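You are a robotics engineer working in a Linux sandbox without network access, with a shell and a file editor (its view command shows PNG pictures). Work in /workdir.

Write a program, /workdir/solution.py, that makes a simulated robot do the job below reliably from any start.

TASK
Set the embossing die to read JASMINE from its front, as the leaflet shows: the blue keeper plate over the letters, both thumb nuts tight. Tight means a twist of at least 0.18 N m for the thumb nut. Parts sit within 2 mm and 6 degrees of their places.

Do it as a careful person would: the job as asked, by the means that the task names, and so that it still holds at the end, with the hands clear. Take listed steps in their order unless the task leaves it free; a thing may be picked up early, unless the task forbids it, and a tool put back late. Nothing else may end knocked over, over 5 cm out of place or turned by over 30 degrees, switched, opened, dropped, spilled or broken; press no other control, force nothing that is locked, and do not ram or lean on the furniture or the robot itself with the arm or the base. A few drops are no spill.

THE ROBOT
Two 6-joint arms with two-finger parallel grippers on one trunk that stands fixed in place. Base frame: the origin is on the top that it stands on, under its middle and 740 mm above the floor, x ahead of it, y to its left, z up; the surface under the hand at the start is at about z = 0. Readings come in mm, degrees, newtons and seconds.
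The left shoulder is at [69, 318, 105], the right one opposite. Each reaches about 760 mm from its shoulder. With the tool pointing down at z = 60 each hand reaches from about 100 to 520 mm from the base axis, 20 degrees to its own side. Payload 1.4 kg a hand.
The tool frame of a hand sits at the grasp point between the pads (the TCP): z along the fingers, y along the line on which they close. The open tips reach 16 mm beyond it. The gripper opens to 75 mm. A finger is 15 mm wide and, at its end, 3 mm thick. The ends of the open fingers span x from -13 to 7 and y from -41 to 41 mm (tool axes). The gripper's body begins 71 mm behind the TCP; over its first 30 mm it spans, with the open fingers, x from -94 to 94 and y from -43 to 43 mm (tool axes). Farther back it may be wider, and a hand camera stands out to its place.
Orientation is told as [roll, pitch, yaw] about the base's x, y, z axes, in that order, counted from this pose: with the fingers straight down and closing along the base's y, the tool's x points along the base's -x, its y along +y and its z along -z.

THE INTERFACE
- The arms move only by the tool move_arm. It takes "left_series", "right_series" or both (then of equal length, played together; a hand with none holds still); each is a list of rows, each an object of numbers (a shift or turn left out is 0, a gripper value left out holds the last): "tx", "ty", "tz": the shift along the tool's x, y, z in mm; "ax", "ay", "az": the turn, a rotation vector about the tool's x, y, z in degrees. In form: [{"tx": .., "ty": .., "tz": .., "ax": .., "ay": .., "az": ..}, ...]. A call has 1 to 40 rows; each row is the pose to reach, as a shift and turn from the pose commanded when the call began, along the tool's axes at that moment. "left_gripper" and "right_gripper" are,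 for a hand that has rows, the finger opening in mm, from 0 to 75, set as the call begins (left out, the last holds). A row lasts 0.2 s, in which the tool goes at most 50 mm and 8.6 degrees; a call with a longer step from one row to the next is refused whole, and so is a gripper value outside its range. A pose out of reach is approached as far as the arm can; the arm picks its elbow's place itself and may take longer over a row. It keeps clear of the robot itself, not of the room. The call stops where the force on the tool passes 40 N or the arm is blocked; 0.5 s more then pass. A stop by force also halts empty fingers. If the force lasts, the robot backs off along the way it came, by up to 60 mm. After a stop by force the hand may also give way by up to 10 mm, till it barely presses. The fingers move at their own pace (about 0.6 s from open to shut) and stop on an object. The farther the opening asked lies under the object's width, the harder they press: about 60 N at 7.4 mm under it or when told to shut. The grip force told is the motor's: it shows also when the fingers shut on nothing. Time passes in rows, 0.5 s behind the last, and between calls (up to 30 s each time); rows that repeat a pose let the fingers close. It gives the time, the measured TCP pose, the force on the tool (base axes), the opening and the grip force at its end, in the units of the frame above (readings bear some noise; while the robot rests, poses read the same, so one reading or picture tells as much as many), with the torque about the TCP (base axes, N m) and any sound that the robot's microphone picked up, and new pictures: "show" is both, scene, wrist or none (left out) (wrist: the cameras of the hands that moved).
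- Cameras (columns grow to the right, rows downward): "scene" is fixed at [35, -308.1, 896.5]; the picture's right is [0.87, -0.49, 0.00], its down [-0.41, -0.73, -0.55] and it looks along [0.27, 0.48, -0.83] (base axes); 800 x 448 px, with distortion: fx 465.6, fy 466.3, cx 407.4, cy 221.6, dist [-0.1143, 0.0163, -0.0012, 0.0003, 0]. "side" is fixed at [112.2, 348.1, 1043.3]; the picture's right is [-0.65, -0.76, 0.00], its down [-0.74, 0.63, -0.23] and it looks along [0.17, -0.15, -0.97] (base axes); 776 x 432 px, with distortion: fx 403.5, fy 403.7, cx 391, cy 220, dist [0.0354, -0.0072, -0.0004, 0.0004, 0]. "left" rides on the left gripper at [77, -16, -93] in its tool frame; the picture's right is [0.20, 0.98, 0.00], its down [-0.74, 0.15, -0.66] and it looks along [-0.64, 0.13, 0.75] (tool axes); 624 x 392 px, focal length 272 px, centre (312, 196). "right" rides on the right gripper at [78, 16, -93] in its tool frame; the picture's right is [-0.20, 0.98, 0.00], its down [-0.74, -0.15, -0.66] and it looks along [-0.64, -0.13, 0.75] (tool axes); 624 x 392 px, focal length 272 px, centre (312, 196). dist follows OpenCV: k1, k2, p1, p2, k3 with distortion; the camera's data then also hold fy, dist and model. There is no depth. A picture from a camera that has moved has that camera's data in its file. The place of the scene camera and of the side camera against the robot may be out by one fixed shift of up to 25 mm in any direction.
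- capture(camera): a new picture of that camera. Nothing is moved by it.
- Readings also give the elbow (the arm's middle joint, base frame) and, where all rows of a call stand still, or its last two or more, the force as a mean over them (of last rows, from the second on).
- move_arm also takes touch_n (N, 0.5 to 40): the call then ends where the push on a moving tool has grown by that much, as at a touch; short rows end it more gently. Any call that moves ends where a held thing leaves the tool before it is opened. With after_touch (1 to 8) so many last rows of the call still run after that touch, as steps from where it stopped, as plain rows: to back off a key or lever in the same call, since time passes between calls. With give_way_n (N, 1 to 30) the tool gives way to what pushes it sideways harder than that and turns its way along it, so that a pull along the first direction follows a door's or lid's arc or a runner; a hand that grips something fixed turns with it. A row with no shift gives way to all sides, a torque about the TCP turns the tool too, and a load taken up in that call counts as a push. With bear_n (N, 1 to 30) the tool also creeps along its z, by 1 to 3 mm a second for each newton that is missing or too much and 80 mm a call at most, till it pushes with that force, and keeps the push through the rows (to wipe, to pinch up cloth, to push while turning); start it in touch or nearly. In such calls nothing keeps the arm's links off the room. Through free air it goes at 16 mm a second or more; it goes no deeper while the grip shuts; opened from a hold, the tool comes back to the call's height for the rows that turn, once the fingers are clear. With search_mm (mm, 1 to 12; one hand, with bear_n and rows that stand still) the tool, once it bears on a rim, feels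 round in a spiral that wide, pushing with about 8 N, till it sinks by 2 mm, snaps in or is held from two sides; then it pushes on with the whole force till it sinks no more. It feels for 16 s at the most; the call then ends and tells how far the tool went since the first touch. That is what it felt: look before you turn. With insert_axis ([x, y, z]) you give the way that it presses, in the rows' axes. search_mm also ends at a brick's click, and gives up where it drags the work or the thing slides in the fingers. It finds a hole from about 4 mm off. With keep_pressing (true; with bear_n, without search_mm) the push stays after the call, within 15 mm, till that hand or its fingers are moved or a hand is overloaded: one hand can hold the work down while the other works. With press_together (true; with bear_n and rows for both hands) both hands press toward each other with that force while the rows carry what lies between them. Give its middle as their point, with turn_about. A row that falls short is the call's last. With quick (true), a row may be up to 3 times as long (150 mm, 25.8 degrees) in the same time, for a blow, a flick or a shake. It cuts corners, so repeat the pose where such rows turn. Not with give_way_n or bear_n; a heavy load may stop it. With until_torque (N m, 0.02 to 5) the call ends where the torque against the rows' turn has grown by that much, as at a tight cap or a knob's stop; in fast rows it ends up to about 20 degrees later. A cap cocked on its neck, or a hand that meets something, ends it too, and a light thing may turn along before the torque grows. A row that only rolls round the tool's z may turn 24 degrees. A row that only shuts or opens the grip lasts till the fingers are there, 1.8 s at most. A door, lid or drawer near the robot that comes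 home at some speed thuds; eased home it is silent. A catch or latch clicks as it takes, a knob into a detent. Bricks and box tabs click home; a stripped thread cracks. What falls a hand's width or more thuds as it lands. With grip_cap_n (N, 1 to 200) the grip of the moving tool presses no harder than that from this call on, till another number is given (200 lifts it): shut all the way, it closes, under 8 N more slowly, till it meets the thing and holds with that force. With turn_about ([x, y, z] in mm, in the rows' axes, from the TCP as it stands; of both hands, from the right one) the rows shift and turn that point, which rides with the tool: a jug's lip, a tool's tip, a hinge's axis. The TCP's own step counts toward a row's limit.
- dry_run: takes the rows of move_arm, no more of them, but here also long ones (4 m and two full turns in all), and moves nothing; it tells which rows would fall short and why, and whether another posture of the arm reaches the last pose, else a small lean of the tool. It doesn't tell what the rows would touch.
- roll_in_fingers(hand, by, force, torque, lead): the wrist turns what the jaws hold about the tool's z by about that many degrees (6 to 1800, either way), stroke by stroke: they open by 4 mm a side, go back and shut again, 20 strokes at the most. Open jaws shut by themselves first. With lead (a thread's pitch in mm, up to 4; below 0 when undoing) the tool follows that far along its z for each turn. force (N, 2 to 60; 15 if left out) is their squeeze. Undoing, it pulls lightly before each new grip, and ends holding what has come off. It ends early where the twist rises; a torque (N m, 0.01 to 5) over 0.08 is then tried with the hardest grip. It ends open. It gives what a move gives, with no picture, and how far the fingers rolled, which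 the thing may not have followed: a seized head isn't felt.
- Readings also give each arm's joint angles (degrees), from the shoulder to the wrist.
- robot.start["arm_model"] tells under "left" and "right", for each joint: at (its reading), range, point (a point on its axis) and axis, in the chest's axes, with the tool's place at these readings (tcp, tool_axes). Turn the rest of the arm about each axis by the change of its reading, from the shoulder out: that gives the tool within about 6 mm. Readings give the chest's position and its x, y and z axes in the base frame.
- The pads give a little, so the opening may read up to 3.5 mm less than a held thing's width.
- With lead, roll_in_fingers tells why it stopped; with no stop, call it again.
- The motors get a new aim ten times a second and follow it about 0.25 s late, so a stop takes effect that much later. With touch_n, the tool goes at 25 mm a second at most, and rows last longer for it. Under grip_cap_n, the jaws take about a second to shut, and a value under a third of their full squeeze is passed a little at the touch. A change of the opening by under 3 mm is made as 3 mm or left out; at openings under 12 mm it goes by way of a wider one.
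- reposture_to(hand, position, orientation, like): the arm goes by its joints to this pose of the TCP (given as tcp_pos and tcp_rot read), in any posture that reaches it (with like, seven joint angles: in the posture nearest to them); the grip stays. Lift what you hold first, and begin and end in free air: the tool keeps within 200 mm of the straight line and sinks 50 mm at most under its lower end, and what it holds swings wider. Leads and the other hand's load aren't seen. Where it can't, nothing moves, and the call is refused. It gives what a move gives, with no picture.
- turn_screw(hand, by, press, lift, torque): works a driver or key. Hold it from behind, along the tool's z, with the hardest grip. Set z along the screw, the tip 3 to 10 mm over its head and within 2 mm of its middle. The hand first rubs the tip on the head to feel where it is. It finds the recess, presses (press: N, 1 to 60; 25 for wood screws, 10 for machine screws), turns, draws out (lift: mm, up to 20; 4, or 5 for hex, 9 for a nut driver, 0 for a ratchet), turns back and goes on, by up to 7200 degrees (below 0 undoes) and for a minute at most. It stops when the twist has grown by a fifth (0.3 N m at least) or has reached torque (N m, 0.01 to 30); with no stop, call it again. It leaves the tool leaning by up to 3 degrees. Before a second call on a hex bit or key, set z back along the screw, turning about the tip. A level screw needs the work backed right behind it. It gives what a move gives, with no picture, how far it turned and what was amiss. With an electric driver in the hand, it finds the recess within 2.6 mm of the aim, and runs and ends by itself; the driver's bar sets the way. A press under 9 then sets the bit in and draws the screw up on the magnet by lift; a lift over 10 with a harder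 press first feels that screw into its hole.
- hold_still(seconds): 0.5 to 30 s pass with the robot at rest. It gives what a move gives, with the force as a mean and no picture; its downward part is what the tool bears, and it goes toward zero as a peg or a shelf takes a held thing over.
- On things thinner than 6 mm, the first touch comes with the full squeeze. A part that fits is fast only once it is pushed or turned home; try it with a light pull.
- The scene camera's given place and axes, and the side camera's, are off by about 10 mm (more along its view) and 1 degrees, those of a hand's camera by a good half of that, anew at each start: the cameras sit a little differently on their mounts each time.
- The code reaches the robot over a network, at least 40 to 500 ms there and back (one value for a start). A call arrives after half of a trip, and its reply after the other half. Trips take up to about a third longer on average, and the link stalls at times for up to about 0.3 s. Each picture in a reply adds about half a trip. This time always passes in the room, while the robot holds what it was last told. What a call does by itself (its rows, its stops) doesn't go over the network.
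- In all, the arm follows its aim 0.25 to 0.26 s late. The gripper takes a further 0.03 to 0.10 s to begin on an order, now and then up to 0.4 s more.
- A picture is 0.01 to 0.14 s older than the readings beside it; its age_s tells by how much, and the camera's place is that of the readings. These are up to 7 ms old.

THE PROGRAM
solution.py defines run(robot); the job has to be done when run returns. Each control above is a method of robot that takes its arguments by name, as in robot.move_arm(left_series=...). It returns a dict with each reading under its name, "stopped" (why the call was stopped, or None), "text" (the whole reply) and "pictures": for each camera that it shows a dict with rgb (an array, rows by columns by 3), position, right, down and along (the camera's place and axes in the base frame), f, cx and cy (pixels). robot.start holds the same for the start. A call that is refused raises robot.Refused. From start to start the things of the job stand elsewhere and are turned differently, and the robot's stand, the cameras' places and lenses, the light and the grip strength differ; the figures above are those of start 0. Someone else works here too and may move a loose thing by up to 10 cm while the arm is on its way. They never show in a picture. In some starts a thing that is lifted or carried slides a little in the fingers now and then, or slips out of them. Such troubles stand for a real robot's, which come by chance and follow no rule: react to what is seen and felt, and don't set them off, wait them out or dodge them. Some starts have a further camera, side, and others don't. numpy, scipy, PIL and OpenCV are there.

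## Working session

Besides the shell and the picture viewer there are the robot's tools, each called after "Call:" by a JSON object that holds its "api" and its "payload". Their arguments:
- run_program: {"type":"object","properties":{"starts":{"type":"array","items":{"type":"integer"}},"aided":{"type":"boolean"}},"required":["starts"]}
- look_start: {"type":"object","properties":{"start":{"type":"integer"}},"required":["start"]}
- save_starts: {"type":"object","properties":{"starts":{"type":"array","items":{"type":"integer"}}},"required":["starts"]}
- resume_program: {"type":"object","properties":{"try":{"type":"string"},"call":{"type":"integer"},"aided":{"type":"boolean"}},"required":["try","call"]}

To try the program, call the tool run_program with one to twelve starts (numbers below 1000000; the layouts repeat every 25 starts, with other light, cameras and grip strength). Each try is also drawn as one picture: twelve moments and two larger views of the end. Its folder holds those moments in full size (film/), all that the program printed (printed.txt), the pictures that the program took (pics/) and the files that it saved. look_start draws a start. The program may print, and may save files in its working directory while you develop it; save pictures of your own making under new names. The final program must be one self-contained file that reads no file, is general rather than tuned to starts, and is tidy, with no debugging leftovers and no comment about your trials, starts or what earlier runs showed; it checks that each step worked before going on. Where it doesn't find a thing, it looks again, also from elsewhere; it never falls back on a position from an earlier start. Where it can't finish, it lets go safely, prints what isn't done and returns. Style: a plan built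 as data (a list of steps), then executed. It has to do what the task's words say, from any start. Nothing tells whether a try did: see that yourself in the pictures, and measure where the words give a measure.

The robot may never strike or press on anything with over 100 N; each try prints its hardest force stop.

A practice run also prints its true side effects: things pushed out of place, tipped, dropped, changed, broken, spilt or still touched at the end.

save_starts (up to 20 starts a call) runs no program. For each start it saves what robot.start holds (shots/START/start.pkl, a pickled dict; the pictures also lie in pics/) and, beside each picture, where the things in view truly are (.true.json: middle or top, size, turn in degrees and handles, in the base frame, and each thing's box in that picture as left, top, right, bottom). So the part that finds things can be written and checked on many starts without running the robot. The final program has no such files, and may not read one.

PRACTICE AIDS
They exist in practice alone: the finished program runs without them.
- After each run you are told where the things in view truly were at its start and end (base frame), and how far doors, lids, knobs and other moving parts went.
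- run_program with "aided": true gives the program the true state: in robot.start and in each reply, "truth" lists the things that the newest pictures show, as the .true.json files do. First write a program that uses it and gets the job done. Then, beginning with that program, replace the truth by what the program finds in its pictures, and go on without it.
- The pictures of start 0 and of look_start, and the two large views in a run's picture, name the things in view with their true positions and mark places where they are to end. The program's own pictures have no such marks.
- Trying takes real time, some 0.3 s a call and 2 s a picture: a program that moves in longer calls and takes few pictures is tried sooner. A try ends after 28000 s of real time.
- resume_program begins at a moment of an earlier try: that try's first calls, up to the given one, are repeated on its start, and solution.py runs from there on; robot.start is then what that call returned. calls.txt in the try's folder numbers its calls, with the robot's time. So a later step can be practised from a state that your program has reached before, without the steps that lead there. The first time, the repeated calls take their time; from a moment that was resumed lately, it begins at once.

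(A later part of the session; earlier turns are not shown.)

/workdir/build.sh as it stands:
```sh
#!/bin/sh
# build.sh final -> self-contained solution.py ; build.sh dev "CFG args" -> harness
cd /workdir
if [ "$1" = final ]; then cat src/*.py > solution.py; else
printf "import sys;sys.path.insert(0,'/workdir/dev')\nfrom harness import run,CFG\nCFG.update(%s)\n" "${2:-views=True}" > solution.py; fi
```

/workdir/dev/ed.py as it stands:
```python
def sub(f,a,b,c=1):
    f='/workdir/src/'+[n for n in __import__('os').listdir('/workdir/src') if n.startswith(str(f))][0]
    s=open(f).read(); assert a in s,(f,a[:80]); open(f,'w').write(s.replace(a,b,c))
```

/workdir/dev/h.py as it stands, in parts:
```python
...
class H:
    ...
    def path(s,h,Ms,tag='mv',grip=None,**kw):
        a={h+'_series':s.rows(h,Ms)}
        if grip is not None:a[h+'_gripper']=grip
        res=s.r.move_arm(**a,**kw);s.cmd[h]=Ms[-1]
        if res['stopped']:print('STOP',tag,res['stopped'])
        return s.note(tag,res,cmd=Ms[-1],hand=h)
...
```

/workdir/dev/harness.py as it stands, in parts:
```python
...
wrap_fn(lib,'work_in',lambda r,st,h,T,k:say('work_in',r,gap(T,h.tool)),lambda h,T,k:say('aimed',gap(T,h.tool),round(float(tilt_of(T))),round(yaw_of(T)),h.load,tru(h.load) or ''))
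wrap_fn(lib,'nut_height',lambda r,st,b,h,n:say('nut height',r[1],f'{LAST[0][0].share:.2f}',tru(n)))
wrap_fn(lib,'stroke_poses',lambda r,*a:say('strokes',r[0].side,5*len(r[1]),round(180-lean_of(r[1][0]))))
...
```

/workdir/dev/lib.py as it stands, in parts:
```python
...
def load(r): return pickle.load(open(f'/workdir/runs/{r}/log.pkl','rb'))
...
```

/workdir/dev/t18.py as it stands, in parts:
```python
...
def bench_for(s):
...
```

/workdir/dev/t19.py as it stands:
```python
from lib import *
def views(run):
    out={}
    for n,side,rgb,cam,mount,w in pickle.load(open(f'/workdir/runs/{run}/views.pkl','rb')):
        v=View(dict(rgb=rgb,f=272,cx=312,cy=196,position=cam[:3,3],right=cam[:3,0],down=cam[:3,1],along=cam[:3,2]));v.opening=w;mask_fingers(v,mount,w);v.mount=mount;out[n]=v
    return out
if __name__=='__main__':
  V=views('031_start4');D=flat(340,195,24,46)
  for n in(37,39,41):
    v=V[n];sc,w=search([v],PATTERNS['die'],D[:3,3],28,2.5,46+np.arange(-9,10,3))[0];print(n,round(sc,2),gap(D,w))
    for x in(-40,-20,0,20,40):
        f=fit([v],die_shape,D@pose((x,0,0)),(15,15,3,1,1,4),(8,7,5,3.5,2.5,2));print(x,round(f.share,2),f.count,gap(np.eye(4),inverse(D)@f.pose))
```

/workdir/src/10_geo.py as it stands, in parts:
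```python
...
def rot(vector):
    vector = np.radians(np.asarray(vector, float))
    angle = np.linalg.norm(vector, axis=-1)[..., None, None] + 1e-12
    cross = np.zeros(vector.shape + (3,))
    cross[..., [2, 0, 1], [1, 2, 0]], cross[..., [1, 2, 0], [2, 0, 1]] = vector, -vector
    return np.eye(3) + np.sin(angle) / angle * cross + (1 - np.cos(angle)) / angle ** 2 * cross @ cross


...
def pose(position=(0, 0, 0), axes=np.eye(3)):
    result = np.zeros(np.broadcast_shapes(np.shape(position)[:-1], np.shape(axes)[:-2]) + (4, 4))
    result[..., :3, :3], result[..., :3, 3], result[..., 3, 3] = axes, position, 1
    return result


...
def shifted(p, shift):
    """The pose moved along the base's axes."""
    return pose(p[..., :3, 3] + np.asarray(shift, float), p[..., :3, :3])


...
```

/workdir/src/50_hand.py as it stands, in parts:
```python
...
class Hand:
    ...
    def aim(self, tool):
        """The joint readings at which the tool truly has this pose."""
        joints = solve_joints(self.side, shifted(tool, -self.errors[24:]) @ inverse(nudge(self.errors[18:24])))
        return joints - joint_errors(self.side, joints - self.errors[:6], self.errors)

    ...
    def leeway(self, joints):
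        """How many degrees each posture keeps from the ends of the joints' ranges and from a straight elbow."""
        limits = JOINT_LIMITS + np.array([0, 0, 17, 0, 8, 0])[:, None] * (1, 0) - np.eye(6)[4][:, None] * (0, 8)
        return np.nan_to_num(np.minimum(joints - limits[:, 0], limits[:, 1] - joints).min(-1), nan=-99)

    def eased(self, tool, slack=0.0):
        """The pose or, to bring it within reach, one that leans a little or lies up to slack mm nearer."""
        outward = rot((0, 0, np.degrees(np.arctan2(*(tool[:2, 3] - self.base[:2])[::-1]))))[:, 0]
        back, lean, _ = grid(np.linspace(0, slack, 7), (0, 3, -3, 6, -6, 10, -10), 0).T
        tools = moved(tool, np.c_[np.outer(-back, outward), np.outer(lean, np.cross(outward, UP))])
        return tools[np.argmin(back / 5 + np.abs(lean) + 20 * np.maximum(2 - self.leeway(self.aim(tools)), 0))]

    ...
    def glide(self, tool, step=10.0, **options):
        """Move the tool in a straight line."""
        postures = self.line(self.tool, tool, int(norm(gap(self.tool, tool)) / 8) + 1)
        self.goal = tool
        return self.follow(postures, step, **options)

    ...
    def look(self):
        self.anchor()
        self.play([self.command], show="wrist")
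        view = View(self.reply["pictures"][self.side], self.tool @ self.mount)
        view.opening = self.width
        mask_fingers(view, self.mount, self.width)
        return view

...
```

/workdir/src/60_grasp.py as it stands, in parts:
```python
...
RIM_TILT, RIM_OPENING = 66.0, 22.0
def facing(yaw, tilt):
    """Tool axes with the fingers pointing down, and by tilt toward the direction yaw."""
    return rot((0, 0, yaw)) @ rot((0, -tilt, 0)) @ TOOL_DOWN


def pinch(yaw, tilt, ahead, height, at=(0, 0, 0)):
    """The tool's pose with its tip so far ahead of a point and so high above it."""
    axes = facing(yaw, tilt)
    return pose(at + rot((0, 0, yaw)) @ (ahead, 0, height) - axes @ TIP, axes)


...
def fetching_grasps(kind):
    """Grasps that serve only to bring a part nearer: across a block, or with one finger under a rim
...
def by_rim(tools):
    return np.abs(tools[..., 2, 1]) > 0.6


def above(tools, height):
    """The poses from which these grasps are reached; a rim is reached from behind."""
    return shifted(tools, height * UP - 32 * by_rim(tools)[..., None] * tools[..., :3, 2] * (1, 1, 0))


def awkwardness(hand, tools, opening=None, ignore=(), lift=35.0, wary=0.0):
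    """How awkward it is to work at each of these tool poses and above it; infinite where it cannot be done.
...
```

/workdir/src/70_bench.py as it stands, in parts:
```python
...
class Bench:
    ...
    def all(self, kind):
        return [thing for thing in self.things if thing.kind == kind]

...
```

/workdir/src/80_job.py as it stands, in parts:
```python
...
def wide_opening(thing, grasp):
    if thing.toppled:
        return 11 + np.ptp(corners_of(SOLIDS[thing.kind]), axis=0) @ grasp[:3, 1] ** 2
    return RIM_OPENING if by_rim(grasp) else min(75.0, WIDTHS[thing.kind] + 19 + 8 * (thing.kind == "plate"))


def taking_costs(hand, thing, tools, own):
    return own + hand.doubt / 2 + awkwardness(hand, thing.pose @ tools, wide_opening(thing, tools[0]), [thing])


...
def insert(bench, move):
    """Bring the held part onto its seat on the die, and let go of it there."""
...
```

Call:
{"api": "run_program", "payload": {"starts": [59,52]}}

```text
start 59: the program ran to its end; ended at 1261 s after 444 calls; force stops 0; side effects: none; picture: runs/043_start59/film.png
truly, at the start (base frame, mm): letter j block middle [439.0, 361.0, 19.0], turned -66.0 degrees; letter a block middle [419.0, 405.0, 19.0], turned -66.0 degrees; letter s block middle [490.0, 384.0, 19.0], turned -66.0 degrees; letter m block middle [431.0, 515.0, 19.0], turned -66.0 degrees; letter i block middle [470.0, 428.0, 19.0], turned -66.0 degrees; letter n block middle [360.0, 536.0, 19.0], turned -66.0 degrees; letter e block middle [380.0, 492.0, 19.0], turned -66.0 degrees; keeper plate middle [459.0, -148.0, 18.0], turned -105.0 degrees; thumb nut middle [451.0, 57.0, 9.0], turned 25.0 degrees; thumb nut middle [312.0, -216.0, 9.0], turned -62.0 degrees; plate rest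 middle [459.0, -148.0, 7.0], turned -105.0 degrees; letter t block middle [411.0, 559.0, 19.0], turned -66.0 degrees; letter o block middle [400.0, 448.0, 19.0], turned -66.0 degrees; letter tray middle [425.0, 460.0, 7.0], turned -66.0 degrees; letter l block middle [451.0, 472.0, 19.0], turned -66.0 degrees; leaflet middle [660.0, 63.0, 133.0], turned -97.0 degrees
truly, at the end (base frame, mm): letter j block middle [310.0, 190.0, 29.0], turned -90.0 degrees; letter a block middle [310.0, 170.0, 29.0], turned -90.0 degrees; letter s block middle [310.0, 150.0, 29.0], turned -90.0 degrees; letter m block middle [310.0, 130.0, 29.0], turned -90.0 degrees; letter i block middle [310.0, 110.0, 29.0], turned -90.0 degrees; letter n block middle [310.0, 90.0, 29.0], turned -90.0 degrees; letter e block middle [310.0, 70.0, 29.0], turned -90.0 degrees; keeper plate middle [310.0, 130.0, 28.0], turned -90.0 degrees; thumb nut middle [310.0, 236.0, 41.0], turned 19.0 degrees; thumb nut middle [310.0, 24.0, 41.0], turned -56.0 degrees; letter o block middle [400.0, 448.0, 19.0], turned -66.0 degrees; letter t block middle [411.0, 559.0, 19.0], turned -66.0 degrees; letter tray middle [425.0, 460.0, 7.0], turned -66.0 degrees; letter l block middle [451.0, 472.0, 19.0], turned -66.0 degrees; inner lid middle [270.0, -900.0, 8.0], turned -90.0 degrees
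done: find the die and its front
done: find the letters, the plate and the nuts
done: fetch the far parts
done: set the letter J
done: set the letter A
done: set the letter S
done: set the letter M
done: set the letter I
done: set the letter N
done: set the letter E
done: check the word
done: lay the keeper plate
done: fasten nut 1
done: fasten nut 2
done: clear the hands

start 52: the program ran to its end; ended at 990 s after 358 calls; force stops 0; side effects: none; picture: runs/043_start52/film.png
truly, at the start (base frame, mm): letter j block middle [362.0, 113.0, 19.0], turned 11.0 degrees; letter a block middle [315.0, 104.0, 19.0], turned 11.0 degrees; letter s block middle [352.0, 168.0, 19.0], turned 11.0 degrees; letter m block middle [210.0, 141.0, 19.0], turned 11.0 degrees; letter i block middle [304.0, 159.0, 19.0], turned 11.0 degrees; letter n block middle [173.0, 77.0, 19.0], turned 11.0 degrees; letter e block middle [221.0, 86.0, 19.0], turned 11.0 degrees; keeper plate middle [753.0, 138.0, 18.0], turned 24.0 degrees; thumb nut middle [548.0, -90.0, 9.0], turned 172.0 degrees; thumb nut middle [792.0, -51.0, 9.0], turned 21.0 degrees; leaflet middle [422.0, 366.0, 133.0], turned -3.0 degrees; letter l block middle [257.0, 150.0, 19.0], turned 11.0 degrees; letter tray middle [263.0, 122.0, 7.0], turned 11.0 degrees; letter o block middle [268.0, 95.0, 19.0], turned 11.0 degrees; letter t block middle [163.0, 132.0, 19.0], turned 11.0 degrees; plate rest middle [753.0, 138.0, 7.0], turned 24.0 degrees
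truly, at the end (base frame, mm): letter j block middle [410.0, 10.0, 29.0], turned 0.0 degrees; letter a block middle [430.0, 10.0, 29.0], turned -1.0 degrees; letter s block middle [450.0, 10.0, 29.0], turned -1.0 degrees; letter m block middle [470.0, 10.0, 29.0], turned 0.0 degrees; letter i block middle [490.0, 10.0, 29.0], turned 0.0 degrees; letter n block middle [510.0, 10.0, 29.0], turned 0.0 degrees; letter e block middle [530.0, 10.0, 29.0], turned -1.0 degrees; keeper plate middle [469.0, 10.0, 28.0], turned 0.0 degrees; thumb nut middle [364.0, 10.0, 41.0], turned -179.0 degrees; thumb nut middle [792.0, -51.0, 9.0], turned 21.0 degrees; leaflet middle [422.0, 366.0, 133.0], turned -3.0 degrees; letter t block middle [163.0, 132.0, 19.0], turned 11.0 degrees
done: find the die and its front
done: find the letters, the plate and the nuts
done: fetch the far parts
done: set the letter J
done: set the letter A
done: set the letter S
done: set the letter M
done: set the letter I
done: set the letter N
done: set the letter E
done: check the word
done: lay the keeper plate
done: fasten nut 1
trouble with 'fasten nut 2': the nut is out of reach
trouble with 'fasten nut 2': the nut is out of reach
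trouble with 'fasten nut 2': the nut is out of reach
trouble with 'fasten nut 2': the nut is out of reach
trouble with 'fasten nut 2': the nut is out of reach
trouble with 'fasten nut 2': the nut is out of reach
done: clear the hands
NOT DONE: fasten nut 2
```

```bash
cd /workdir; cat dev/t30.py; cat dev/t18.py; cat dev/t20.py | head -20; ls runs/043_start52 runs/043_start52/pics | head -30; python3 - <<'EOF'
import pickle,numpy as np
L=pickle.load(open('/workdir/dev/layouts.pkl','rb'))
print(type(L)); 
for k,v in (L.items() if isinstance(L,dict) else enumerate(L)):
    die,T=v
    out=[]
    for t in T:
        if 'nut' in t['name'] or 'keeper' in t['name']:
            c=np.array(t['centre']);out.append((t['name'][:5],c[:2].astype(int).tolist(),int(min(np.hypot(c[0]-60,c[1]-s*300) for s in(1,-1)))))
    print(k,out)
EOF
```

```text
# first moves of the survey on saved starts, with a perfect fake robot
from lib import *
import lib
from multiprocessing import Pool
class Done(BaseException):pass
class Fake:
    class Refused(Exception):pass
    def __init__(s,st):s.start=st;s.r={k:v for k,v in st.items()};s.r.update(stopped=None,text='');s.n=0
    def put(s,h,T):
        s.r=dict(s.r);s.r[h+'_tcp_pos']=T[:3,3];s.r[h+'_tcp_rot']=Rotation.from_matrix(T[:3,:3]@TOOL_DOWN).as_euler('xyz',degrees=True)
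    def move_arm(s,**k):
        s.n+=1
        if k.get('show'):raise Done
        for h in SIDES:
            if h+'_series' in k:
                w=k[h+'_series'][-1];s.put(h,tcp(s.r,h)@nudge(np.array([w[c] for c in('tx','ty','tz','ax','ay','az')])))
        return s.r
    def reposture_to(s,**k):return s.r
    def capture(s,camera):return s.r
def one(n):
    r=Fake(start(n));b=Bench(r);o=''
    try:
        b.survey();o=' '.join(f'{h.side[0]} {h.tool[:3,3].round()} room {h.room(h.joints)[0]:.0f}' for h in b.hands)
        for h in b.hands:h.park()
        b.seek(b.die)
    except Done:return f'{n} ok {r.n} {o}'
    except Trouble as e:return f'{n} FAIL {e} {o}'
if __name__=='__main__':
    S=list(map(int,sys.argv[1:])) or sorted(int(d.split('/')[-1]) for d in glob.glob('/workdir/shots/*'))
    with Pool(3) as p:
        for l in p.imap(one,S):
            if 'FAIL' in l or '-' in ''.join(w[:1] for w in l.split('room ')[1:]) or len(S)<9:print(l,flush=True)
import os;os.chdir('/tmp')
from harness import *
L=pickle.load(open('/workdir/dev/layouts.pkl','rb'))
class R:pass
def bench_for(s):
    r=R();r.start=start(s);b=Bench(r);b.survey();T=L[s]['things'];tray=b.all('tray')[0];leaf=b.all('leaflet')[0];del b.things[1:]
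    b.things.append(Thing('die',flat(*L[s]['die'][:2],24,L[s]['die'][2])))
    import lay
    b.views={n:lay.true_view(s,n) for n in b.views}
    for t in T:
        n=t['name'];x,y,_=t['centre'];P=flat(x,y,t['foot_top_z'][0],t['yaw'])
        k={'letter tray':'tray','plate rest':'rest','keeper plate':'plate','thumb nut':'nut','leaflet':'leaflet'}.get(n,'block')
        if k=='leaflet':P=flat(x,y,0,t['yaw'])@pose((0,-25,0))
        b.things.append(Thing(k,P,20*(k=='leaflet'),n[7].upper() if k=='block' else None))
    if not b.all('leaflet'):leaf.margin=20;b.things.append(leaf)
    for h in b.hands:h.doubt=1
    return b
if __name__=='__main__':
  for s in map(int,sys.argv[1:]):
    b=bench_for(s);o=[];t0=time.time()
    def name(th,m):return f"{th.letter or th.kind[:2]}{m.hand.side[0]}{180-lean_of(m.grasp):.0f}:{m.cost:.1f}"+('' if m.final else '@%d,%d>'%tuple(m.goal[:2,3]))
    def do(th):
        seats=seats_of(b,th)
        for _ in range(3):
            try:m=lib.choose_move(b,th,seats)
            except Trouble as e:o.append(f'!!{e}');break
            o.append(name(th,m))
            if m.final:break
            th.pose=levelled(m.goal,0)
        th.seat=seats[0];th.pose=b.die.pose@th.seat
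    order=letter_order(b) if all(b.block(c) for c in WORD) else []
    for _ in range(5):
        th,m=next_fetch(b)
        if th is None:break
        o.append(name(th,m));th.pose=levelled(m.goal,0)
    o.append('|')
    for th in order:do(th)
    do(b.all('plate')[0])
    for _ in range(2):
        n=min((n for n in b.all('nut') if n.seat is None),key=lambda n:direct_move(b,n,seats_of(b,n)).cost)
        do(n);h,T=stroke_poses(b,n);o.append(f'[{h.side[0]}{5*len(T)}/{180-lean_of(T[0]):.0f}]')
    print(s,*o,'%.0fs'%(time.time()-t0),flush=True)
from t19 import *
class U(pickle.Unpickler):
    def persistent_load(s,i):return None
def ck(run,name):return U(open(glob.glob(f'/workdir/runs/{run}/ck_{name}*')[0],'rb')).load()[0][0]
if __name__=='__main__':
    V=views('034_start0');b=ck('034_start0','fasten1');D=b.die.pose
    ims=[]
    for n,box in((285,(230,0,410,260)),(312,(200,60,380,200)),(384,(230,0,410,260))):
        v=V[n];ims.append(draw(v,[(closed_die_shape,D)],3.3,.7,box))
    rm=sheet(ims,3)
runs/043_start52:
calls.txt
film
film.png
pics
printed.txt
solution.py

runs/043_start52/pics:
000_left.json
000_left.png
000_right.json
000_right.png
000_scene.json
000_scene.png
000_side.json
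000_side.png
006_scene.json
006_scene.png
007_side.json
007_side.png
011_right.json
011_right.png
013_right.json
013_right.png
014_right.json
014_right.png
017_right.json
017_right.png
020_right.json
<class 'dict'>Traceback (most recent call last):
  File "<stdin>", line 8, in <module>
TypeError: string indices must be integers, not 'str'
```

```bash
cd /workdir/dev; cat > t41.py <<'EOF'
from t18 import *
for k,v in L.items():
    out=[]
    for t in v['things']:
        if 'nut' in t['name'] or 'keeper' in t['name']:
            c=np.array(t['centre']);d=int(min(np.hypot(c[0]-60,c[1]-s*300) for s in(1,-1)))
            if d>640:out.append((t['name'][:5],c[:2].astype(int).tolist(),d))
    if out:print(k,out)
b=bench_for(2);nut=max(b.all('nut'),key=lambda n:n.pose[0,3]);print(nut.pose[:3,3])
h=b.hands[1];P=nut.pose
tools,own=fetching_grasps('nut')
for d in (0,5,10,15,20,25,30,40):
    nut.pose=shifted(P,(d*.95,d*.32,0));T=nut.pose@tools
    lw=h.leeway(h.aim(T));lw2=h.leeway(h.aim(above(T,35)));k=np.argmax(np.minimum(lw,lw2))
    print(d,lw[k].round(1),lw2[k].round(1),h.aim(T)[k],taking_costs(h,nut,tools,own).min())
EOF
python3 t41.py; cat ../runs/043_start52/calls.txt | sed -n 60,90p | cut -c1-200
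```

```text
1 [('keepe', [712, 175], 663), ('thumb', [765, -102], 732)]
2 [('keepe', [753, 138], 711), ('thumb', [792, -51], 773)]
3 [('keepe', [748, 125], 709), ('thumb', [774, -104], 740)]
5 [('thumb', [743, 112], 708)]
7 [('keepe', [670, 86], 646), ('thumb', [708, -97], 679)]
8 [('keepe', [752, 102], 719), ('thumb', [768, -14], 763), ('thumb', [732, -84], 705)]
10 [('thumb', [695, -84], 670)]
12 [('keepe', [796, 121], 757), ('thumb', [744, -122], 706), ('thumb', [709, 9], 711)]
15 [('keepe', [698, 144], 656), ('thumb', [671, -41], 663)]
17 [('keepe', [688, 97], 659), ('thumb', [726, -39], 715), ('thumb', [730, -131], 690)]
20 [('keepe', [683, 72], 663), ('thumb', [696, -128], 658), ('thumb', [707, -43], 696)]
[792. -51.   0.]
0 14.0 22.7 [ 18.31  79.01  33.05   2.44 101.23  95.07] 4.178493229179181
5 5.5 22.7 [ 18.32  83.18  24.54   6.78 101.24  95.07] 4.725011732632853
10 -99.0 26.4 [nan nan nan nan nan nan] inf
15 -99.0 22.1 [nan nan nan nan nan nan] inf
20 -99.0 16.9 [nan nan nan nan nan nan] inf
25 -99.0 10.1 [nan nan nan nan nan nan] inf
30 -99.0 -99.0 [nan nan nan nan nan nan] inf
40 -99.0 -99.0 [nan nan nan nan nan nan] inf
60 175.7 s move_arm
61 178.7 s move_arm
62 179.5 s move_arm
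63 182.4 s move_arm
64 185.4 s move_arm
65 186.6 s move_arm
66 187.9 s move_arm
67 189.1 s move_arm
68 191.9 s move_arm
69 194.0 s move_arm
70 197.9 s move_arm
71 198.8 s move_arm
72 207.6 s move_arm
73 208.4 s move_arm
74 209.9 s move_arm
75 212.0 s move_arm
76 215.0 s move_arm
77 218.0 s move_arm
78 218.9 s move_arm
79 220.1 s move_arm
80 223.1 s move_arm
81 226.2 s move_arm
82 227.0 s move_arm
83 230.0 s move_arm
84 232.8 s move_arm
85 234.1 s move_arm
86 238.7 s move_arm
87 242.1 s move_arm
88 244.6 s move_arm
89 245.8 s move_arm
90 249.5 s move_arm
```

View /workdir/runs/043_start52/film.png

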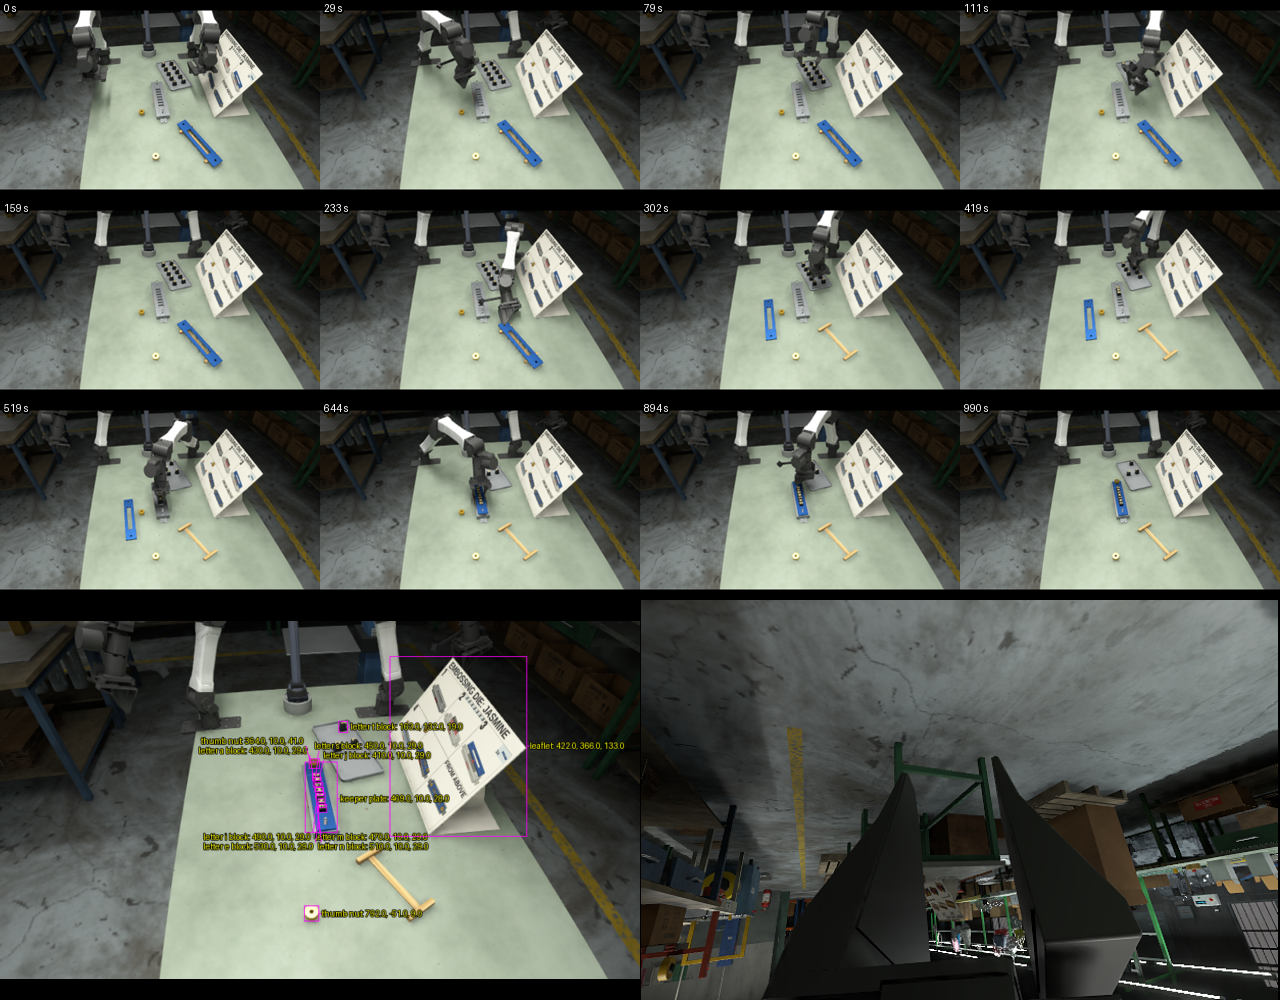

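```bash
cd /workdir; cat > /tmp/e2.py <<'EOF'
import sys;sys.path.insert(0,'/workdir/dev')
from ed import sub
sub(60,'''        found = [(yaw, rot((0, 0, yaw)) @ (-9.5, 0, 3.5), 3) for yaw in range(0, 360, 5)]
    else:
        found = [(end + turn, rot((0, 0, end)) @ (-108, -0.3 * turn, -9), 3 + abs(turn) / 30)
                 for end in (0, 180) for turn in range(-50, 51, 10)]
    tools = [pinch(yaw, RIM_TILT, 0, 0, lower_tip - RIM_OPENING / 2 * facing(yaw, RIM_TILT)[:, 0])
             @ pose(axes=rot((0, 0, roll))) for yaw, lower_tip, _ in found for roll in (-90, 90)]
    return np.array(tools), np.repeat([cost for _, _, cost in found], 2)
''','''        found = [(yaw, RIM_TILT + more, rot((0, 0, yaw)) @ (-9.5 - more / 3, 0, 3.5), 3 + more)
                 for yaw in range(0, 360, 5) for more in (0, 3)]
    else:
        found = [(end + turn, RIM_TILT, rot((0, 0, end)) @ (-108, -0.3 * turn, -9), 3 + abs(turn) / 30)
                 for end in (0, 180) for turn in range(-50, 51, 10)]
    tools = [pinch(yaw, tilt, 0, 0, lower_tip - RIM_OPENING / 2 * facing(yaw, tilt)[:, 0])
             @ pose(axes=rot((0, 0, roll))) for yaw, tilt, lower_tip, _ in found for roll in (-90, 90)]
    return np.array(tools), np.repeat([cost for *_, cost in found], 2)
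''')
sub(80,'''def taking_costs(hand, thing, tools, own):
    return own + hand.doubt / 2 + awkwardness(hand, thing.pose @ tools, wide_opening(thing, tools[0]), [thing])
''','''def taking_costs(hand, thing, tools, own):
    """A nut that seems just beyond reach is worth a closer look."""
    opening, tools = wide_opening(thing, tools[0]), thing.pose @ tools
    short = by_rim(tools) & (hand.leeway(hand.aim(tools)) <= 2) & (thing.kind == "nut")
    tools = np.where(short[:, None, None], above(tools, 0), tools)
    return own + 10 * short + hand.doubt / 2 + awkwardness(hand, tools, opening, [thing])
''')
sub(80,'''        hand.glide(shifted(tool, (above(tool, 0) - tool)[:3, 3] * share), 2, press=2)''','''        hand.glide(hand.eased(shifted(tool, (above(tool, 0) - tool)[:3, 3] * share), 9), 2, press=2)''')
EOF
python3 /tmp/e2.py; cd dev; python3 t41.py | tail -8; python3 t18.py 2 8 12
```

```text
0 21.6 23.2 [ 18.42  76.68  40.62  -5.84 101.58  94.51] 4.178493229179181
5 16.3 23.2 [ 18.42  79.28  35.31  -3.13 101.59  94.51] 4.725011732632853
10 9.2 23.2 [ 18.42  82.76  28.19   0.52 101.59  94.51] 7.379534140788446
15 -99.0 22.1 [nan nan nan nan nan nan] 14.017307994350551
20 -99.0 16.9 [nan nan nan nan nan nan] 14.042660299815086
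25 -99.0 10.1 [nan nan nan nan nan nan] 14.097088591183844
30 -99.0 -99.0 [nan nan nan nan nan nan] 14.242811442641399
40 -99.0 -99.0 [nan nan nan nan nan nan] 17.503323246187836
2 nur66:7.2@480,-160> pll66:8.8@480,-250> | Jl16:2.0 Al16:2.1 Sl16:2.2 Ml24:2.4 Il24:2.4 Nl30:3.3 El30:3.2 plr24:2.9 nur10:2.2 [l235/0] nur40:3.2 [l105/45] 14s
8 nur66:6.9@480,-160> nul66:7.5@510,80> plr66:9.3@570,-190> | Er35:4.9 Nr8:5.1@150,-70> Nr35:4.4 Ir30:2.9 Mr24:2.5 Sr24:2.4 Ar24:2.4 Jr16:2.3 plr24:3.0 nur10:2.3 [r225/10] nur45:3.5 [r75/45] 17s
12 nur66:6.9@510,-220> nul66:7.1@450,-130> pll66:8.9@540,-340> | Er35:4.8 Nr35:4.4 Ir30:2.9 Mr24:2.5 Sr24:2.7 Ar24:2.4 Jr24:2.4 plr24:2.9 nur10:2.3 [r225/10] nur45:3.4 [r75/45] 17s
```

```bash
cd /workdir; sed -i "s/^wrap_fn(lib,'nut_height',lambda r,st,b,h,n:say('nut height',r\[1\],f'{LAST\[0\]\[0\].share:.2f}',tru(n)))/wrap_fn(lib,'nut_height',lambda r,st,b,h,n:say('nut height',r[1],' '.join(f'{f.share:.2f}' for f in FIT[-5:]),tru(n)))/" dev/harness.py; ./build.sh dev "views=True"
```

```text
(no output)
```

Call:
{"api": "run_program", "payload": {"starts": [52,26,41,55,58,69], "aided": true}}

```text
start 52: the program ran to its end; ended at 1545 s after 550 calls; force stops 0; side effects: none; picture: runs/044_start52/film.png
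truly, at the start (base frame, mm): letter j block middle [362.0, 113.0, 19.0], turned 11.0 degrees; letter a block middle [315.0, 104.0, 19.0], turned 11.0 degrees; letter s block middle [352.0, 168.0, 19.0], turned 11.0 degrees; letter m block middle [210.0, 141.0, 19.0], turned 11.0 degrees; letter i block middle [304.0, 159.0, 19.0], turned 11.0 degrees; letter n block middle [173.0, 77.0, 19.0], turned 11.0 degrees; letter e block middle [221.0, 86.0, 19.0], turned 11.0 degrees; keeper plate middle [753.0, 138.0, 18.0], turned 24.0 degrees; thumb nut middle [548.0, -90.0, 9.0], turned 172.0 degrees; thumb nut middle [792.0, -51.0, 9.0], turned 21.0 degrees; leaflet middle [422.0, 366.0, 133.0], turned -3.0 degrees; letter l block middle [257.0, 150.0, 19.0], turned 11.0 degrees; letter tray middle [263.0, 122.0, 7.0], turned 11.0 degrees; letter o block middle [268.0, 95.0, 19.0], turned 11.0 degrees; letter t block middle [163.0, 132.0, 19.0], turned 11.0 degrees; plate rest middle [753.0, 138.0, 7.0], turned 24.0 degrees
truly, at the end (base frame, mm): letter j block middle [410.0, 10.0, 29.0], turned -1.0 degrees; letter a block middle [430.0, 10.0, 29.0], turned -1.0 degrees; letter s block middle [450.0, 10.0, 29.0], turned 0.0 degrees; letter m block middle [470.0, 10.0, 29.0], turned 0.0 degrees; letter i block middle [490.0, 10.0, 29.0], turned -1.0 degrees; letter n block middle [510.0, 10.0, 29.0], turned 0.0 degrees; letter e block middle [530.0, 10.0, 29.0], turned 0.0 degrees; keeper plate middle [470.0, 10.0, 28.0], turned 0.0 degrees; thumb nut middle [576.0, 10.0, 41.0], turned 152.0 degrees; thumb nut middle [364.0, 10.0, 41.0], turned 78.0 degrees; leaflet middle [422.0, 366.0, 133.0], turned -3.0 degrees; letter t block middle [163.0, 132.0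, 19.0], turned 11.0 degrees

start 26: the program ran to its end; ended at 2552 s after 1220 calls; force stops 0; side effects: none; picture: runs/044_start26/film.png
truly, at the start (base frame, mm): letter j block middle [282.0, 100.0, 19.0], turned 0.0 degrees; letter a block middle [234.0, 100.0, 19.0], turned 0.0 degrees; letter s block middle [281.0, 156.0, 19.0], turned 0.0 degrees; letter m block middle [137.0, 155.0, 19.0], turned 0.0 degrees; letter i block middle [233.0, 156.0, 19.0], turned 0.0 degrees; letter n block middle [90.0, 99.0, 19.0], turned 0.0 degrees; letter e block middle [138.0, 99.0, 19.0], turned 0.0 degrees; keeper plate middle [712.0, 175.0, 18.0], turned -7.0 degrees; thumb nut middle [643.0, 58.0, 9.0], turned 109.0 degrees; thumb nut middle [765.0, -102.0, 9.0], turned 8.0 degrees; leaflet middle [470.0, 371.0, 133.0], turned 2.0 degrees; letter l block middle [185.0, 155.0, 19.0], turned 0.0 degrees; letter tray middle [186.0, 127.0, 7.0], turned 0.0 degrees; letter o block middle [186.0, 99.0, 19.0], turned 0.0 degrees; letter t block middle [89.0, 155.0, 19.0], turned 0.0 degrees; plate rest middle [712.0, 175.0, 7.0], turned -7.0 degrees
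truly, at the end (base frame, mm): letter j block middle [410.0, 10.0, 29.0], turned 0.0 degrees; letter a block middle [430.0, 10.0, 29.0], turned -1.0 degrees; letter s block middle [450.0, 10.0, 29.0], turned 0.0 degrees; letter m block middle [470.0, 10.0, 29.0], turned 0.0 degrees; letter i block middle [490.0, 10.0, 29.0], turned -1.0 degrees; letter n block middle [510.0, 10.0, 29.0], turned 0.0 degrees; letter e block middle [530.0, 10.0, 29.0], turned -1.0 degrees; keeper plate middle [469.0, 10.0, 28.0], turned 0.0 degrees; thumb nut middle [643.0, 58.0, 9.0], turned 109.0 degrees; thumb nut middle [128.0, -241.0, 15.0], turned 126.0 degrees; letter t block middle [89.0, 155.0, 19.0], turned 0.0 degrees; letter l block middle [185.0, 155.0, 19.0], turned 0.0 degrees; leaflet middle [470.0, 371.0, 133.0], turned 2.0 degrees
trouble with 'set the letter J': the letter J is not held as it should be
trouble with 'set the letter J': the letter J is not held as it should be
trouble with 'set the letter J': the left arm was stopped: stopped in row 8 (left hand): the held thing left the tool; the commanded pose is now the measured one
trouble with 'fasten nut 1': the right arm was stopped: stopped in row 9 (right hand): the held thing left the tool; the commanded pose is now the measured one
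trouble with 'fasten nut 1': the nut cannot be picked up
trouble with 'fasten nut 1': the nut cannot be picked up
trouble with 'fasten nut 1': the nut cannot be picked up
trouble with 'fasten nut 1': the nut cannot be picked up
trouble with 'fasten nut 1': the right arm cannot reach that far
NOT DONE: fasten nut 1; fasten nut 2

start 41: the program ran to its end; ended at 1026 s after 423 calls; force stops 0; side effects: none; picture: runs/044_start41/film.png
truly, at the start (base frame, mm): letter j block middle [361.0, 297.0, 19.0], turned -145.0 degrees; letter a block middle [401.0, 324.0, 19.0], turned -145.0 degrees; letter s block middle [393.0, 251.0, 19.0], turned -145.0 degrees; letter m block middle [512.0, 332.0, 19.0], turned -145.0 degrees; letter i block middle [433.0, 278.0, 19.0], turned -145.0 degrees; letter n block middle [520.0, 406.0, 19.0], turned -145.0 degrees; letter e block middle [480.0, 378.0, 19.0], turned -145.0 degrees; keeper plate middle [16.0, -133.0, 18.0], turned -137.0 degrees; thumb nut middle [41.0, 153.0, 9.0], turned -92.0 degrees; thumb nut middle [-135.0, 9.0, 9.0], turned -51.0 degrees; letter o block middle [441.0, 351.0, 19.0], turned -145.0 degrees; letter l block middle [472.0, 305.0, 19.0], turned -145.0 degrees; letter tray middle [456.0, 328.0, 7.0], turned -145.0 degrees; letter t block middle [551.0, 360.0, 19.0], turned -145.0 degrees; leaflet middle [444.0, 7.0, 133.0], turned -137.0 degrees; plate rest middle [16.0, -133.0, 7.0], turned -137.0 degrees
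truly, at the end (base frame, mm): letter j block middle [212.0, 198.0, 29.0], turned -135.0 degrees; letter a block middle [198.0, 184.0, 29.0], turned -135.0 degrees; letter s block middle [184.0, 170.0, 29.0], turned -135.0 degrees; letter m block middle [169.0, 156.0, 29.0], turned -135.0 degrees; letter i block middle [156.0, 141.0, 29.0], turned -135.0 degrees; letter n block middle [141.0, 128.0, 29.0], turned -135.0 degrees; letter e block middle [127.0, 113.0, 29.0], turned -135.0 degrees; keeper plate middle [170.0, 156.0, 28.0], turned -135.0 degrees; thumb nut middle [245.0, 231.0, 41.0], turned -5.0 degrees; thumb nut middle [-150.0, 20.0, 9.0], turned -43.0 degrees; plate rest middle [16.0, -133.0, 7.0], turned -137.0 degrees
trouble with 'set the letter I': the left arm was stopped: stopped in row 6 (left hand): the held thing left the tool; the commanded pose is now the measured one
trouble with 'fasten nut 2': the left arm was stopped: stopped in row 1 (left hand): the held thing left the tool; the commanded pose is now the measured one
trouble with 'fasten nut 2': the left arm cannot reach that far
trouble with 'fasten nut 2': the left arm cannot reach that far
trouble with 'fasten nut 2': the left arm cannot reach that far
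trouble with 'fasten nut 2': the left arm cannot reach that far
trouble with 'fasten nut 2': the left arm cannot reach that far
NOT DONE: fasten nut 2

start 55: the program ran to its end; ended at 1516 s after 520 calls; force stops 0; side effects: none; picture: runs/044_start55/film.png
truly, at the start (base frame, mm): letter j block middle [357.0, 135.0, 19.0], turned -7.0 degrees; letter a block middle [309.0, 141.0, 19.0], turned -7.0 degrees; letter s block middle [364.0, 190.0, 19.0], turned -7.0 degrees; letter m block middle [221.0, 208.0, 19.0], turned -7.0 degrees; letter i block middle [316.0, 196.0, 19.0], turned -7.0 degrees; letter n block middle [166.0, 159.0, 19.0], turned -7.0 degrees; letter e block middle [214.0, 153.0, 19.0], turned -7.0 degrees; keeper plate middle [672.0, 189.0, 18.0], turned -5.0 degrees; thumb nut middle [494.0, -73.0, 9.0], turned -44.0 degrees; thumb nut middle [743.0, 112.0, 9.0], turned 81.0 degrees; leaflet middle [485.0, 380.0, 133.0], turned 1.0 degrees; letter l block middle [269.0, 202.0, 19.0], turned -7.0 degrees; letter tray middle [265.0, 175.0, 7.0], turned -7.0 degrees; letter o block middle [262.0, 147.0, 19.0], turned -7.0 degrees; letter t block middle [173.0, 214.0, 19.0], turned -7.0 degrees; plate rest middle [672.0, 189.0, 7.0], turned -5.0 degrees
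truly, at the end (base frame, mm): letter j block middle [410.0, 10.0, 29.0], turned -1.0 degrees; letter a block middle [430.0, 10.0, 29.0], turned -1.0 degrees; letter s block middle [450.0, 10.0, 29.0], turned -1.0 degrees; letter m block middle [470.0, 10.0, 29.0], turned 0.0 degrees; letter i block middle [490.0, 10.0, 29.0], turned 0.0 degrees; letter n block middle [510.0, 10.0, 29.0], turned 0.0 degrees; letter e block middle [530.0, 10.0, 29.0], turned -1.0 degrees; keeper plate middle [470.0, 10.0, 28.0], turned 0.0 degrees; thumb nut middle [576.0, 10.0, 41.0], turned -54.0 degrees; thumb nut middle [364.0, 10.0, 41.0], turned 58.0 degrees; letter t block middle [173.0, 214.0, 19.0], turned -7.0 degrees; letter l block middle [269.0, 202.0, 19.0], turned -7.0 degrees; leaflet middle [485.0, 380.0, 133.0], turned 1.0 degrees; letter tray middle [265.0, 175.0, 7.0], turned -7.0 degrees; letter o block middle [262.0, 147.0, 19.0], turned -7.0 degrees

start 58: the program ran to its end; ended at 1529 s after 585 calls; force stops 0; side effects: none; picture: runs/044_start58/film.png
truly, at the start (base frame, mm): letter j block middle [334.0, 61.0, 19.0], turned 14.0 degrees; letter a block middle [288.0, 50.0, 19.0], turned 14.0 degrees; letter s block middle [321.0, 116.0, 19.0], turned 14.0 degrees; letter m block middle [181.0, 81.0, 19.0], turned 14.0 degrees; letter i block middle [274.0, 104.0, 19.0], turned 14.0 degrees; letter n block middle [148.0, 15.0, 19.0], turned 14.0 degrees; letter e block middle [194.0, 27.0, 19.0], turned 14.0 degrees; keeper plate middle [752.0, 102.0, 18.0], turned -25.0 degrees; thumb nut middle [768.0, -14.0, 9.0], turned -86.0 degrees; thumb nut middle [732.0, -84.0, 9.0], turned -15.0 degrees; leaflet middle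 [552.0, 311.0, 133.0], turned -5.0 degrees; letter l block middle [227.0, 93.0, 19.0], turned 14.0 degrees; letter tray middle [234.0, 65.0, 7.0], turned 14.0 degrees; letter o block middle [241.0, 38.0, 19.0], turned 14.0 degrees; letter t block middle [134.0, 70.0, 19.0], turned 14.0 degrees; plate rest middle [752.0, 102.0, 7.0], turned -25.0 degrees
truly, at the end (base frame, mm): letter j block middle [460.0, -40.0, 29.0], turned 0.0 degrees; letter a block middle [480.0, -40.0, 29.0], turned 0.0 degrees; letter s block middle [500.0, -40.0, 29.0], turned 0.0 degrees; letter m block middle [520.0, -40.0, 29.0], turned 0.0 degrees; letter i block middle [540.0, -40.0, 29.0], turned 0.0 degrees; letter n block middle [560.0, -40.0, 29.0], turned 0.0 degrees; letter e block middle [580.0, -40.0, 29.0], turned 1.0 degrees; keeper plate middle [521.0, -40.0, 28.0], turned 0.0 degrees; thumb nut middle [414.0, -40.0, 41.0], turned -50.0 degrees; thumb nut middle [626.0, -40.0, 41.0], turned -24.0 degrees; leaflet middle [552.0, 311.0, 133.0], turned -5.0 degrees; letter l block middle [227.0, 93.0, 19.0], turned 14.0 degrees

start 69: the program ran to its end; ended at 1130 s after 409 calls; force stops 0; side effects: none; picture: runs/044_start69/film.png
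truly, at the start (base frame, mm): letter j block middle [495.0, 373.0, 19.0], turned -154.0 degrees; letter a block middle [539.0, 394.0, 19.0], turned -154.0 degrees; letter s block middle [520.0, 322.0, 19.0], turned -154.0 degrees; letter m block middle [649.0, 385.0, 19.0], turned -154.0 degrees; letter i block middle [563.0, 343.0, 19.0], turned -154.0 degrees; letter n block middle [668.0, 456.0, 19.0], turned -154.0 degrees; letter e block middle [625.0, 435.0, 19.0], turned -154.0 degrees; keeper plate middle [202.0, -40.0, 18.0], turned -130.0 degrees; thumb nut middle [131.0, 168.0, 9.0], turned -160.0 degrees; thumb nut middle [101.0, 30.0, 9.0], turned -112.0 degrees; leaflet middle [503.0, -41.0, 133.0], turned -139.0 degrees; plate rest middle [202.0, -40.0, 7.0], turned -130.0 degrees
truly, at the end (base frame, mm): letter j block middle [353.0, 269.0, 29.0], turned -136.0 degrees; letter a block middle [339.0, 255.0, 29.0], turned -135.0 degrees; letter s block middle [325.0, 240.0, 29.0], turned -136.0 degrees; letter m block middle [311.0, 227.0, 29.0], turned -136.0 degrees; letter i block middle [297.0, 212.0, 29.0], turned -136.0 degrees; letter n block middle [283.0, 198.0, 29.0], turned -135.0 degrees; letter e block middle [269.0, 184.0, 29.0], turned -136.0 degrees; keeper plate middle [311.0, 227.0, 28.0], turned 45.0 degrees; thumb nut middle [236.0, 151.0, 41.0], turned -94.0 degrees; thumb nut middle [386.0, 301.0, 41.0], turned 15.0 degrees; letter o block middle [582.0, 414.0, 19.0], turned -154.0 degrees; letter tray middle [594.0, 389.0, 7.0], turned -154.0 degrees; letter l block middle [606.0, 364.0, 19.0], turned -154.0 degrees
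```

```bash
cd /workdir; python3 dev/sumry.py 044
```

```text
044_start26 2552s  |0 front |41 nuts |53 parts r66> l66> |98 J l16 !!106 the letter J is not held as it should be !!107 stopped in row 1 (left hand): the held thing left the tool; the commanded pose is now the mea !!109 the letter J is not held as it should be l16 !!120 stopped in row 8 (left hand): the held thing left the tool; the commanded pose is now the mea !!120 the left arm was stopped: stopped in row 8 (left hand): the held thing left the tool; the commanded pose is now the measured one r49>? l16+ |170 A l16+ |187 S l16+ |204 M l24~+ |221 I l24+ |238 N l24+ |254 E l30+ |275 word |277 plate r24~~-~~+ |314 1 r10 !!324 stopped in row 9 (right hand): the held thing left the tool; the commanded pose is now the me !!324 the right arm was stopped: stopped in row 9 (right hand): the held thing left the tool; the commanded pose is now the measured one r134> r92> r91>? r90>??? r90>??? r90>??? r91>??? r90>??? r91>?? !!515 the nut cannot be picked up? r91>??? r90>??? r90>??? r90>??? r91>??? r90>??? r90>??? r91>??? r96>?? !!699 the nut cannot be picked up? r90>??? r90>??? l42> r55>??? r90>??? r90>? r90>??? r90>??? r89>?? !!849 the nut cannot be picked up? r90>??? r90>??? r90>??? r90>??? r91>??? r90>??? r90>??? r91>??? l43> !!1017 the nut cannot be picked up r91>??? r90>??? r90>??? r91>??? r56>????? r57> r60> !!1141 the right arm cannot reach that far |1141 hands NOT DONE: fasten nut 1; fasten nut 2
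044_start41 1026s  |0 front |53 nuts |72 parts |72 E l8+ |92 N l8+ |110 I l8 !!119 stopped in row 6 (left hand): the held thing left the tool; the commanded pose is now the mea !!119 the left arm was stopped: stopped in row 6 (left hand): the held thing left the tool; the commanded pose is now the measured one l8+ |140 M l8+ |158 S l8+ |178 A l8+ |193 J l8+ |210 word |212 plate r16~~-~~+ |251 1 l0+ [left 250 0] h7.58 h3.82 h2.20T h-0.3TT |326 2 l0 l0 !!355 stopped in row 1 (left hand): the held thing left the tool; the commanded pose is now the mea !!355 the left arm was stopped: stopped in row 1 (left hand): the held thing left the tool; the commanded pose is now the measured one l0d? !!381 the left arm cannot reach that far l0 !!398 the left arm cannot reach that far l0 !!403 the left arm cannot reach that far l0 !!408 the left arm cannot reach that far l0 !!413 the left arm cannot reach that far |413 hands NOT DONE: fasten nut 2
044_start52 1544s  |0 front |41 nuts? |59 parts l66> l66> l66> r66> r66> r69> |133 J??????? l8+ |160 A l16+ |178 S l16+ |199 M l16+ |215 I l24+ |231 N l24+ |253 E l30+ |275 word |277 plate r24~~-+ |309 1 r20~~-~~-+ [left 235 0] h7.85 h4.68 h2.73 h-0.4T h-0.2TT |413 2 l40+ [left 110 45] h7.45d? hNoned? hNoned? hNoned? hNoned? hNoned? h3.46d? hNoneT h-0.0TT |549 hands
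044_start55 1516s  |0 front |41 nuts |54 parts l44> l66> |102 J l16+ |121 A l16+ |141 S l24+ |162 M l24+ |182 I l24+ |199 N l30+ |219 E l30+ |242 word |244 plate r24~~+ |272 1 r0~+ [right 235 0] h7.81 h5.52 h2.91 h0.40T h0.28TT |363 2 r40+ [left 100 45] h7.01 h6.05 h5.33 h4.50 h9.42 h7.30 hNone hNoneT h0.23TT |518 hands
044_start58 1529s  |0 front |41 nuts |53 parts r66> r66> l66> |113 J r16+ |136 A r16+ |155 S r24+ |175 M r24~+ |196 I r24+ |216 N r8> r30+ |247 E r35+ |268 word |270 plate r24~~+ |292 1 r0~~+ [right 235 0] h6.75 h4.17 h2.04 h-0.3T h-0.6TT |391 2 r45?? r45~+ [right 85 45] h7.35 h6.32 h5.42 h4.63 h3.77 h3.17 h2.39 h1.34 h0.56T h-0.4TT |584 hands
044_start69 1130s  |0 front |44 nuts |57 parts |57 E l35+ |74 N l48> l42> l8+ |111 I l16+ |135 M l38a? l35+ |169 S l8+ |187 A l16+ |205 J l8+ |222 word |224 plate l0~+ |243 1 l0~+ [left 235 0] h6.36 h2.08 h1.68 h0.30T h-1.0TT |332 2 l0+ [left 245 0] h7.82 h4.33 h1.84 h-0.9TT |408 hands
```

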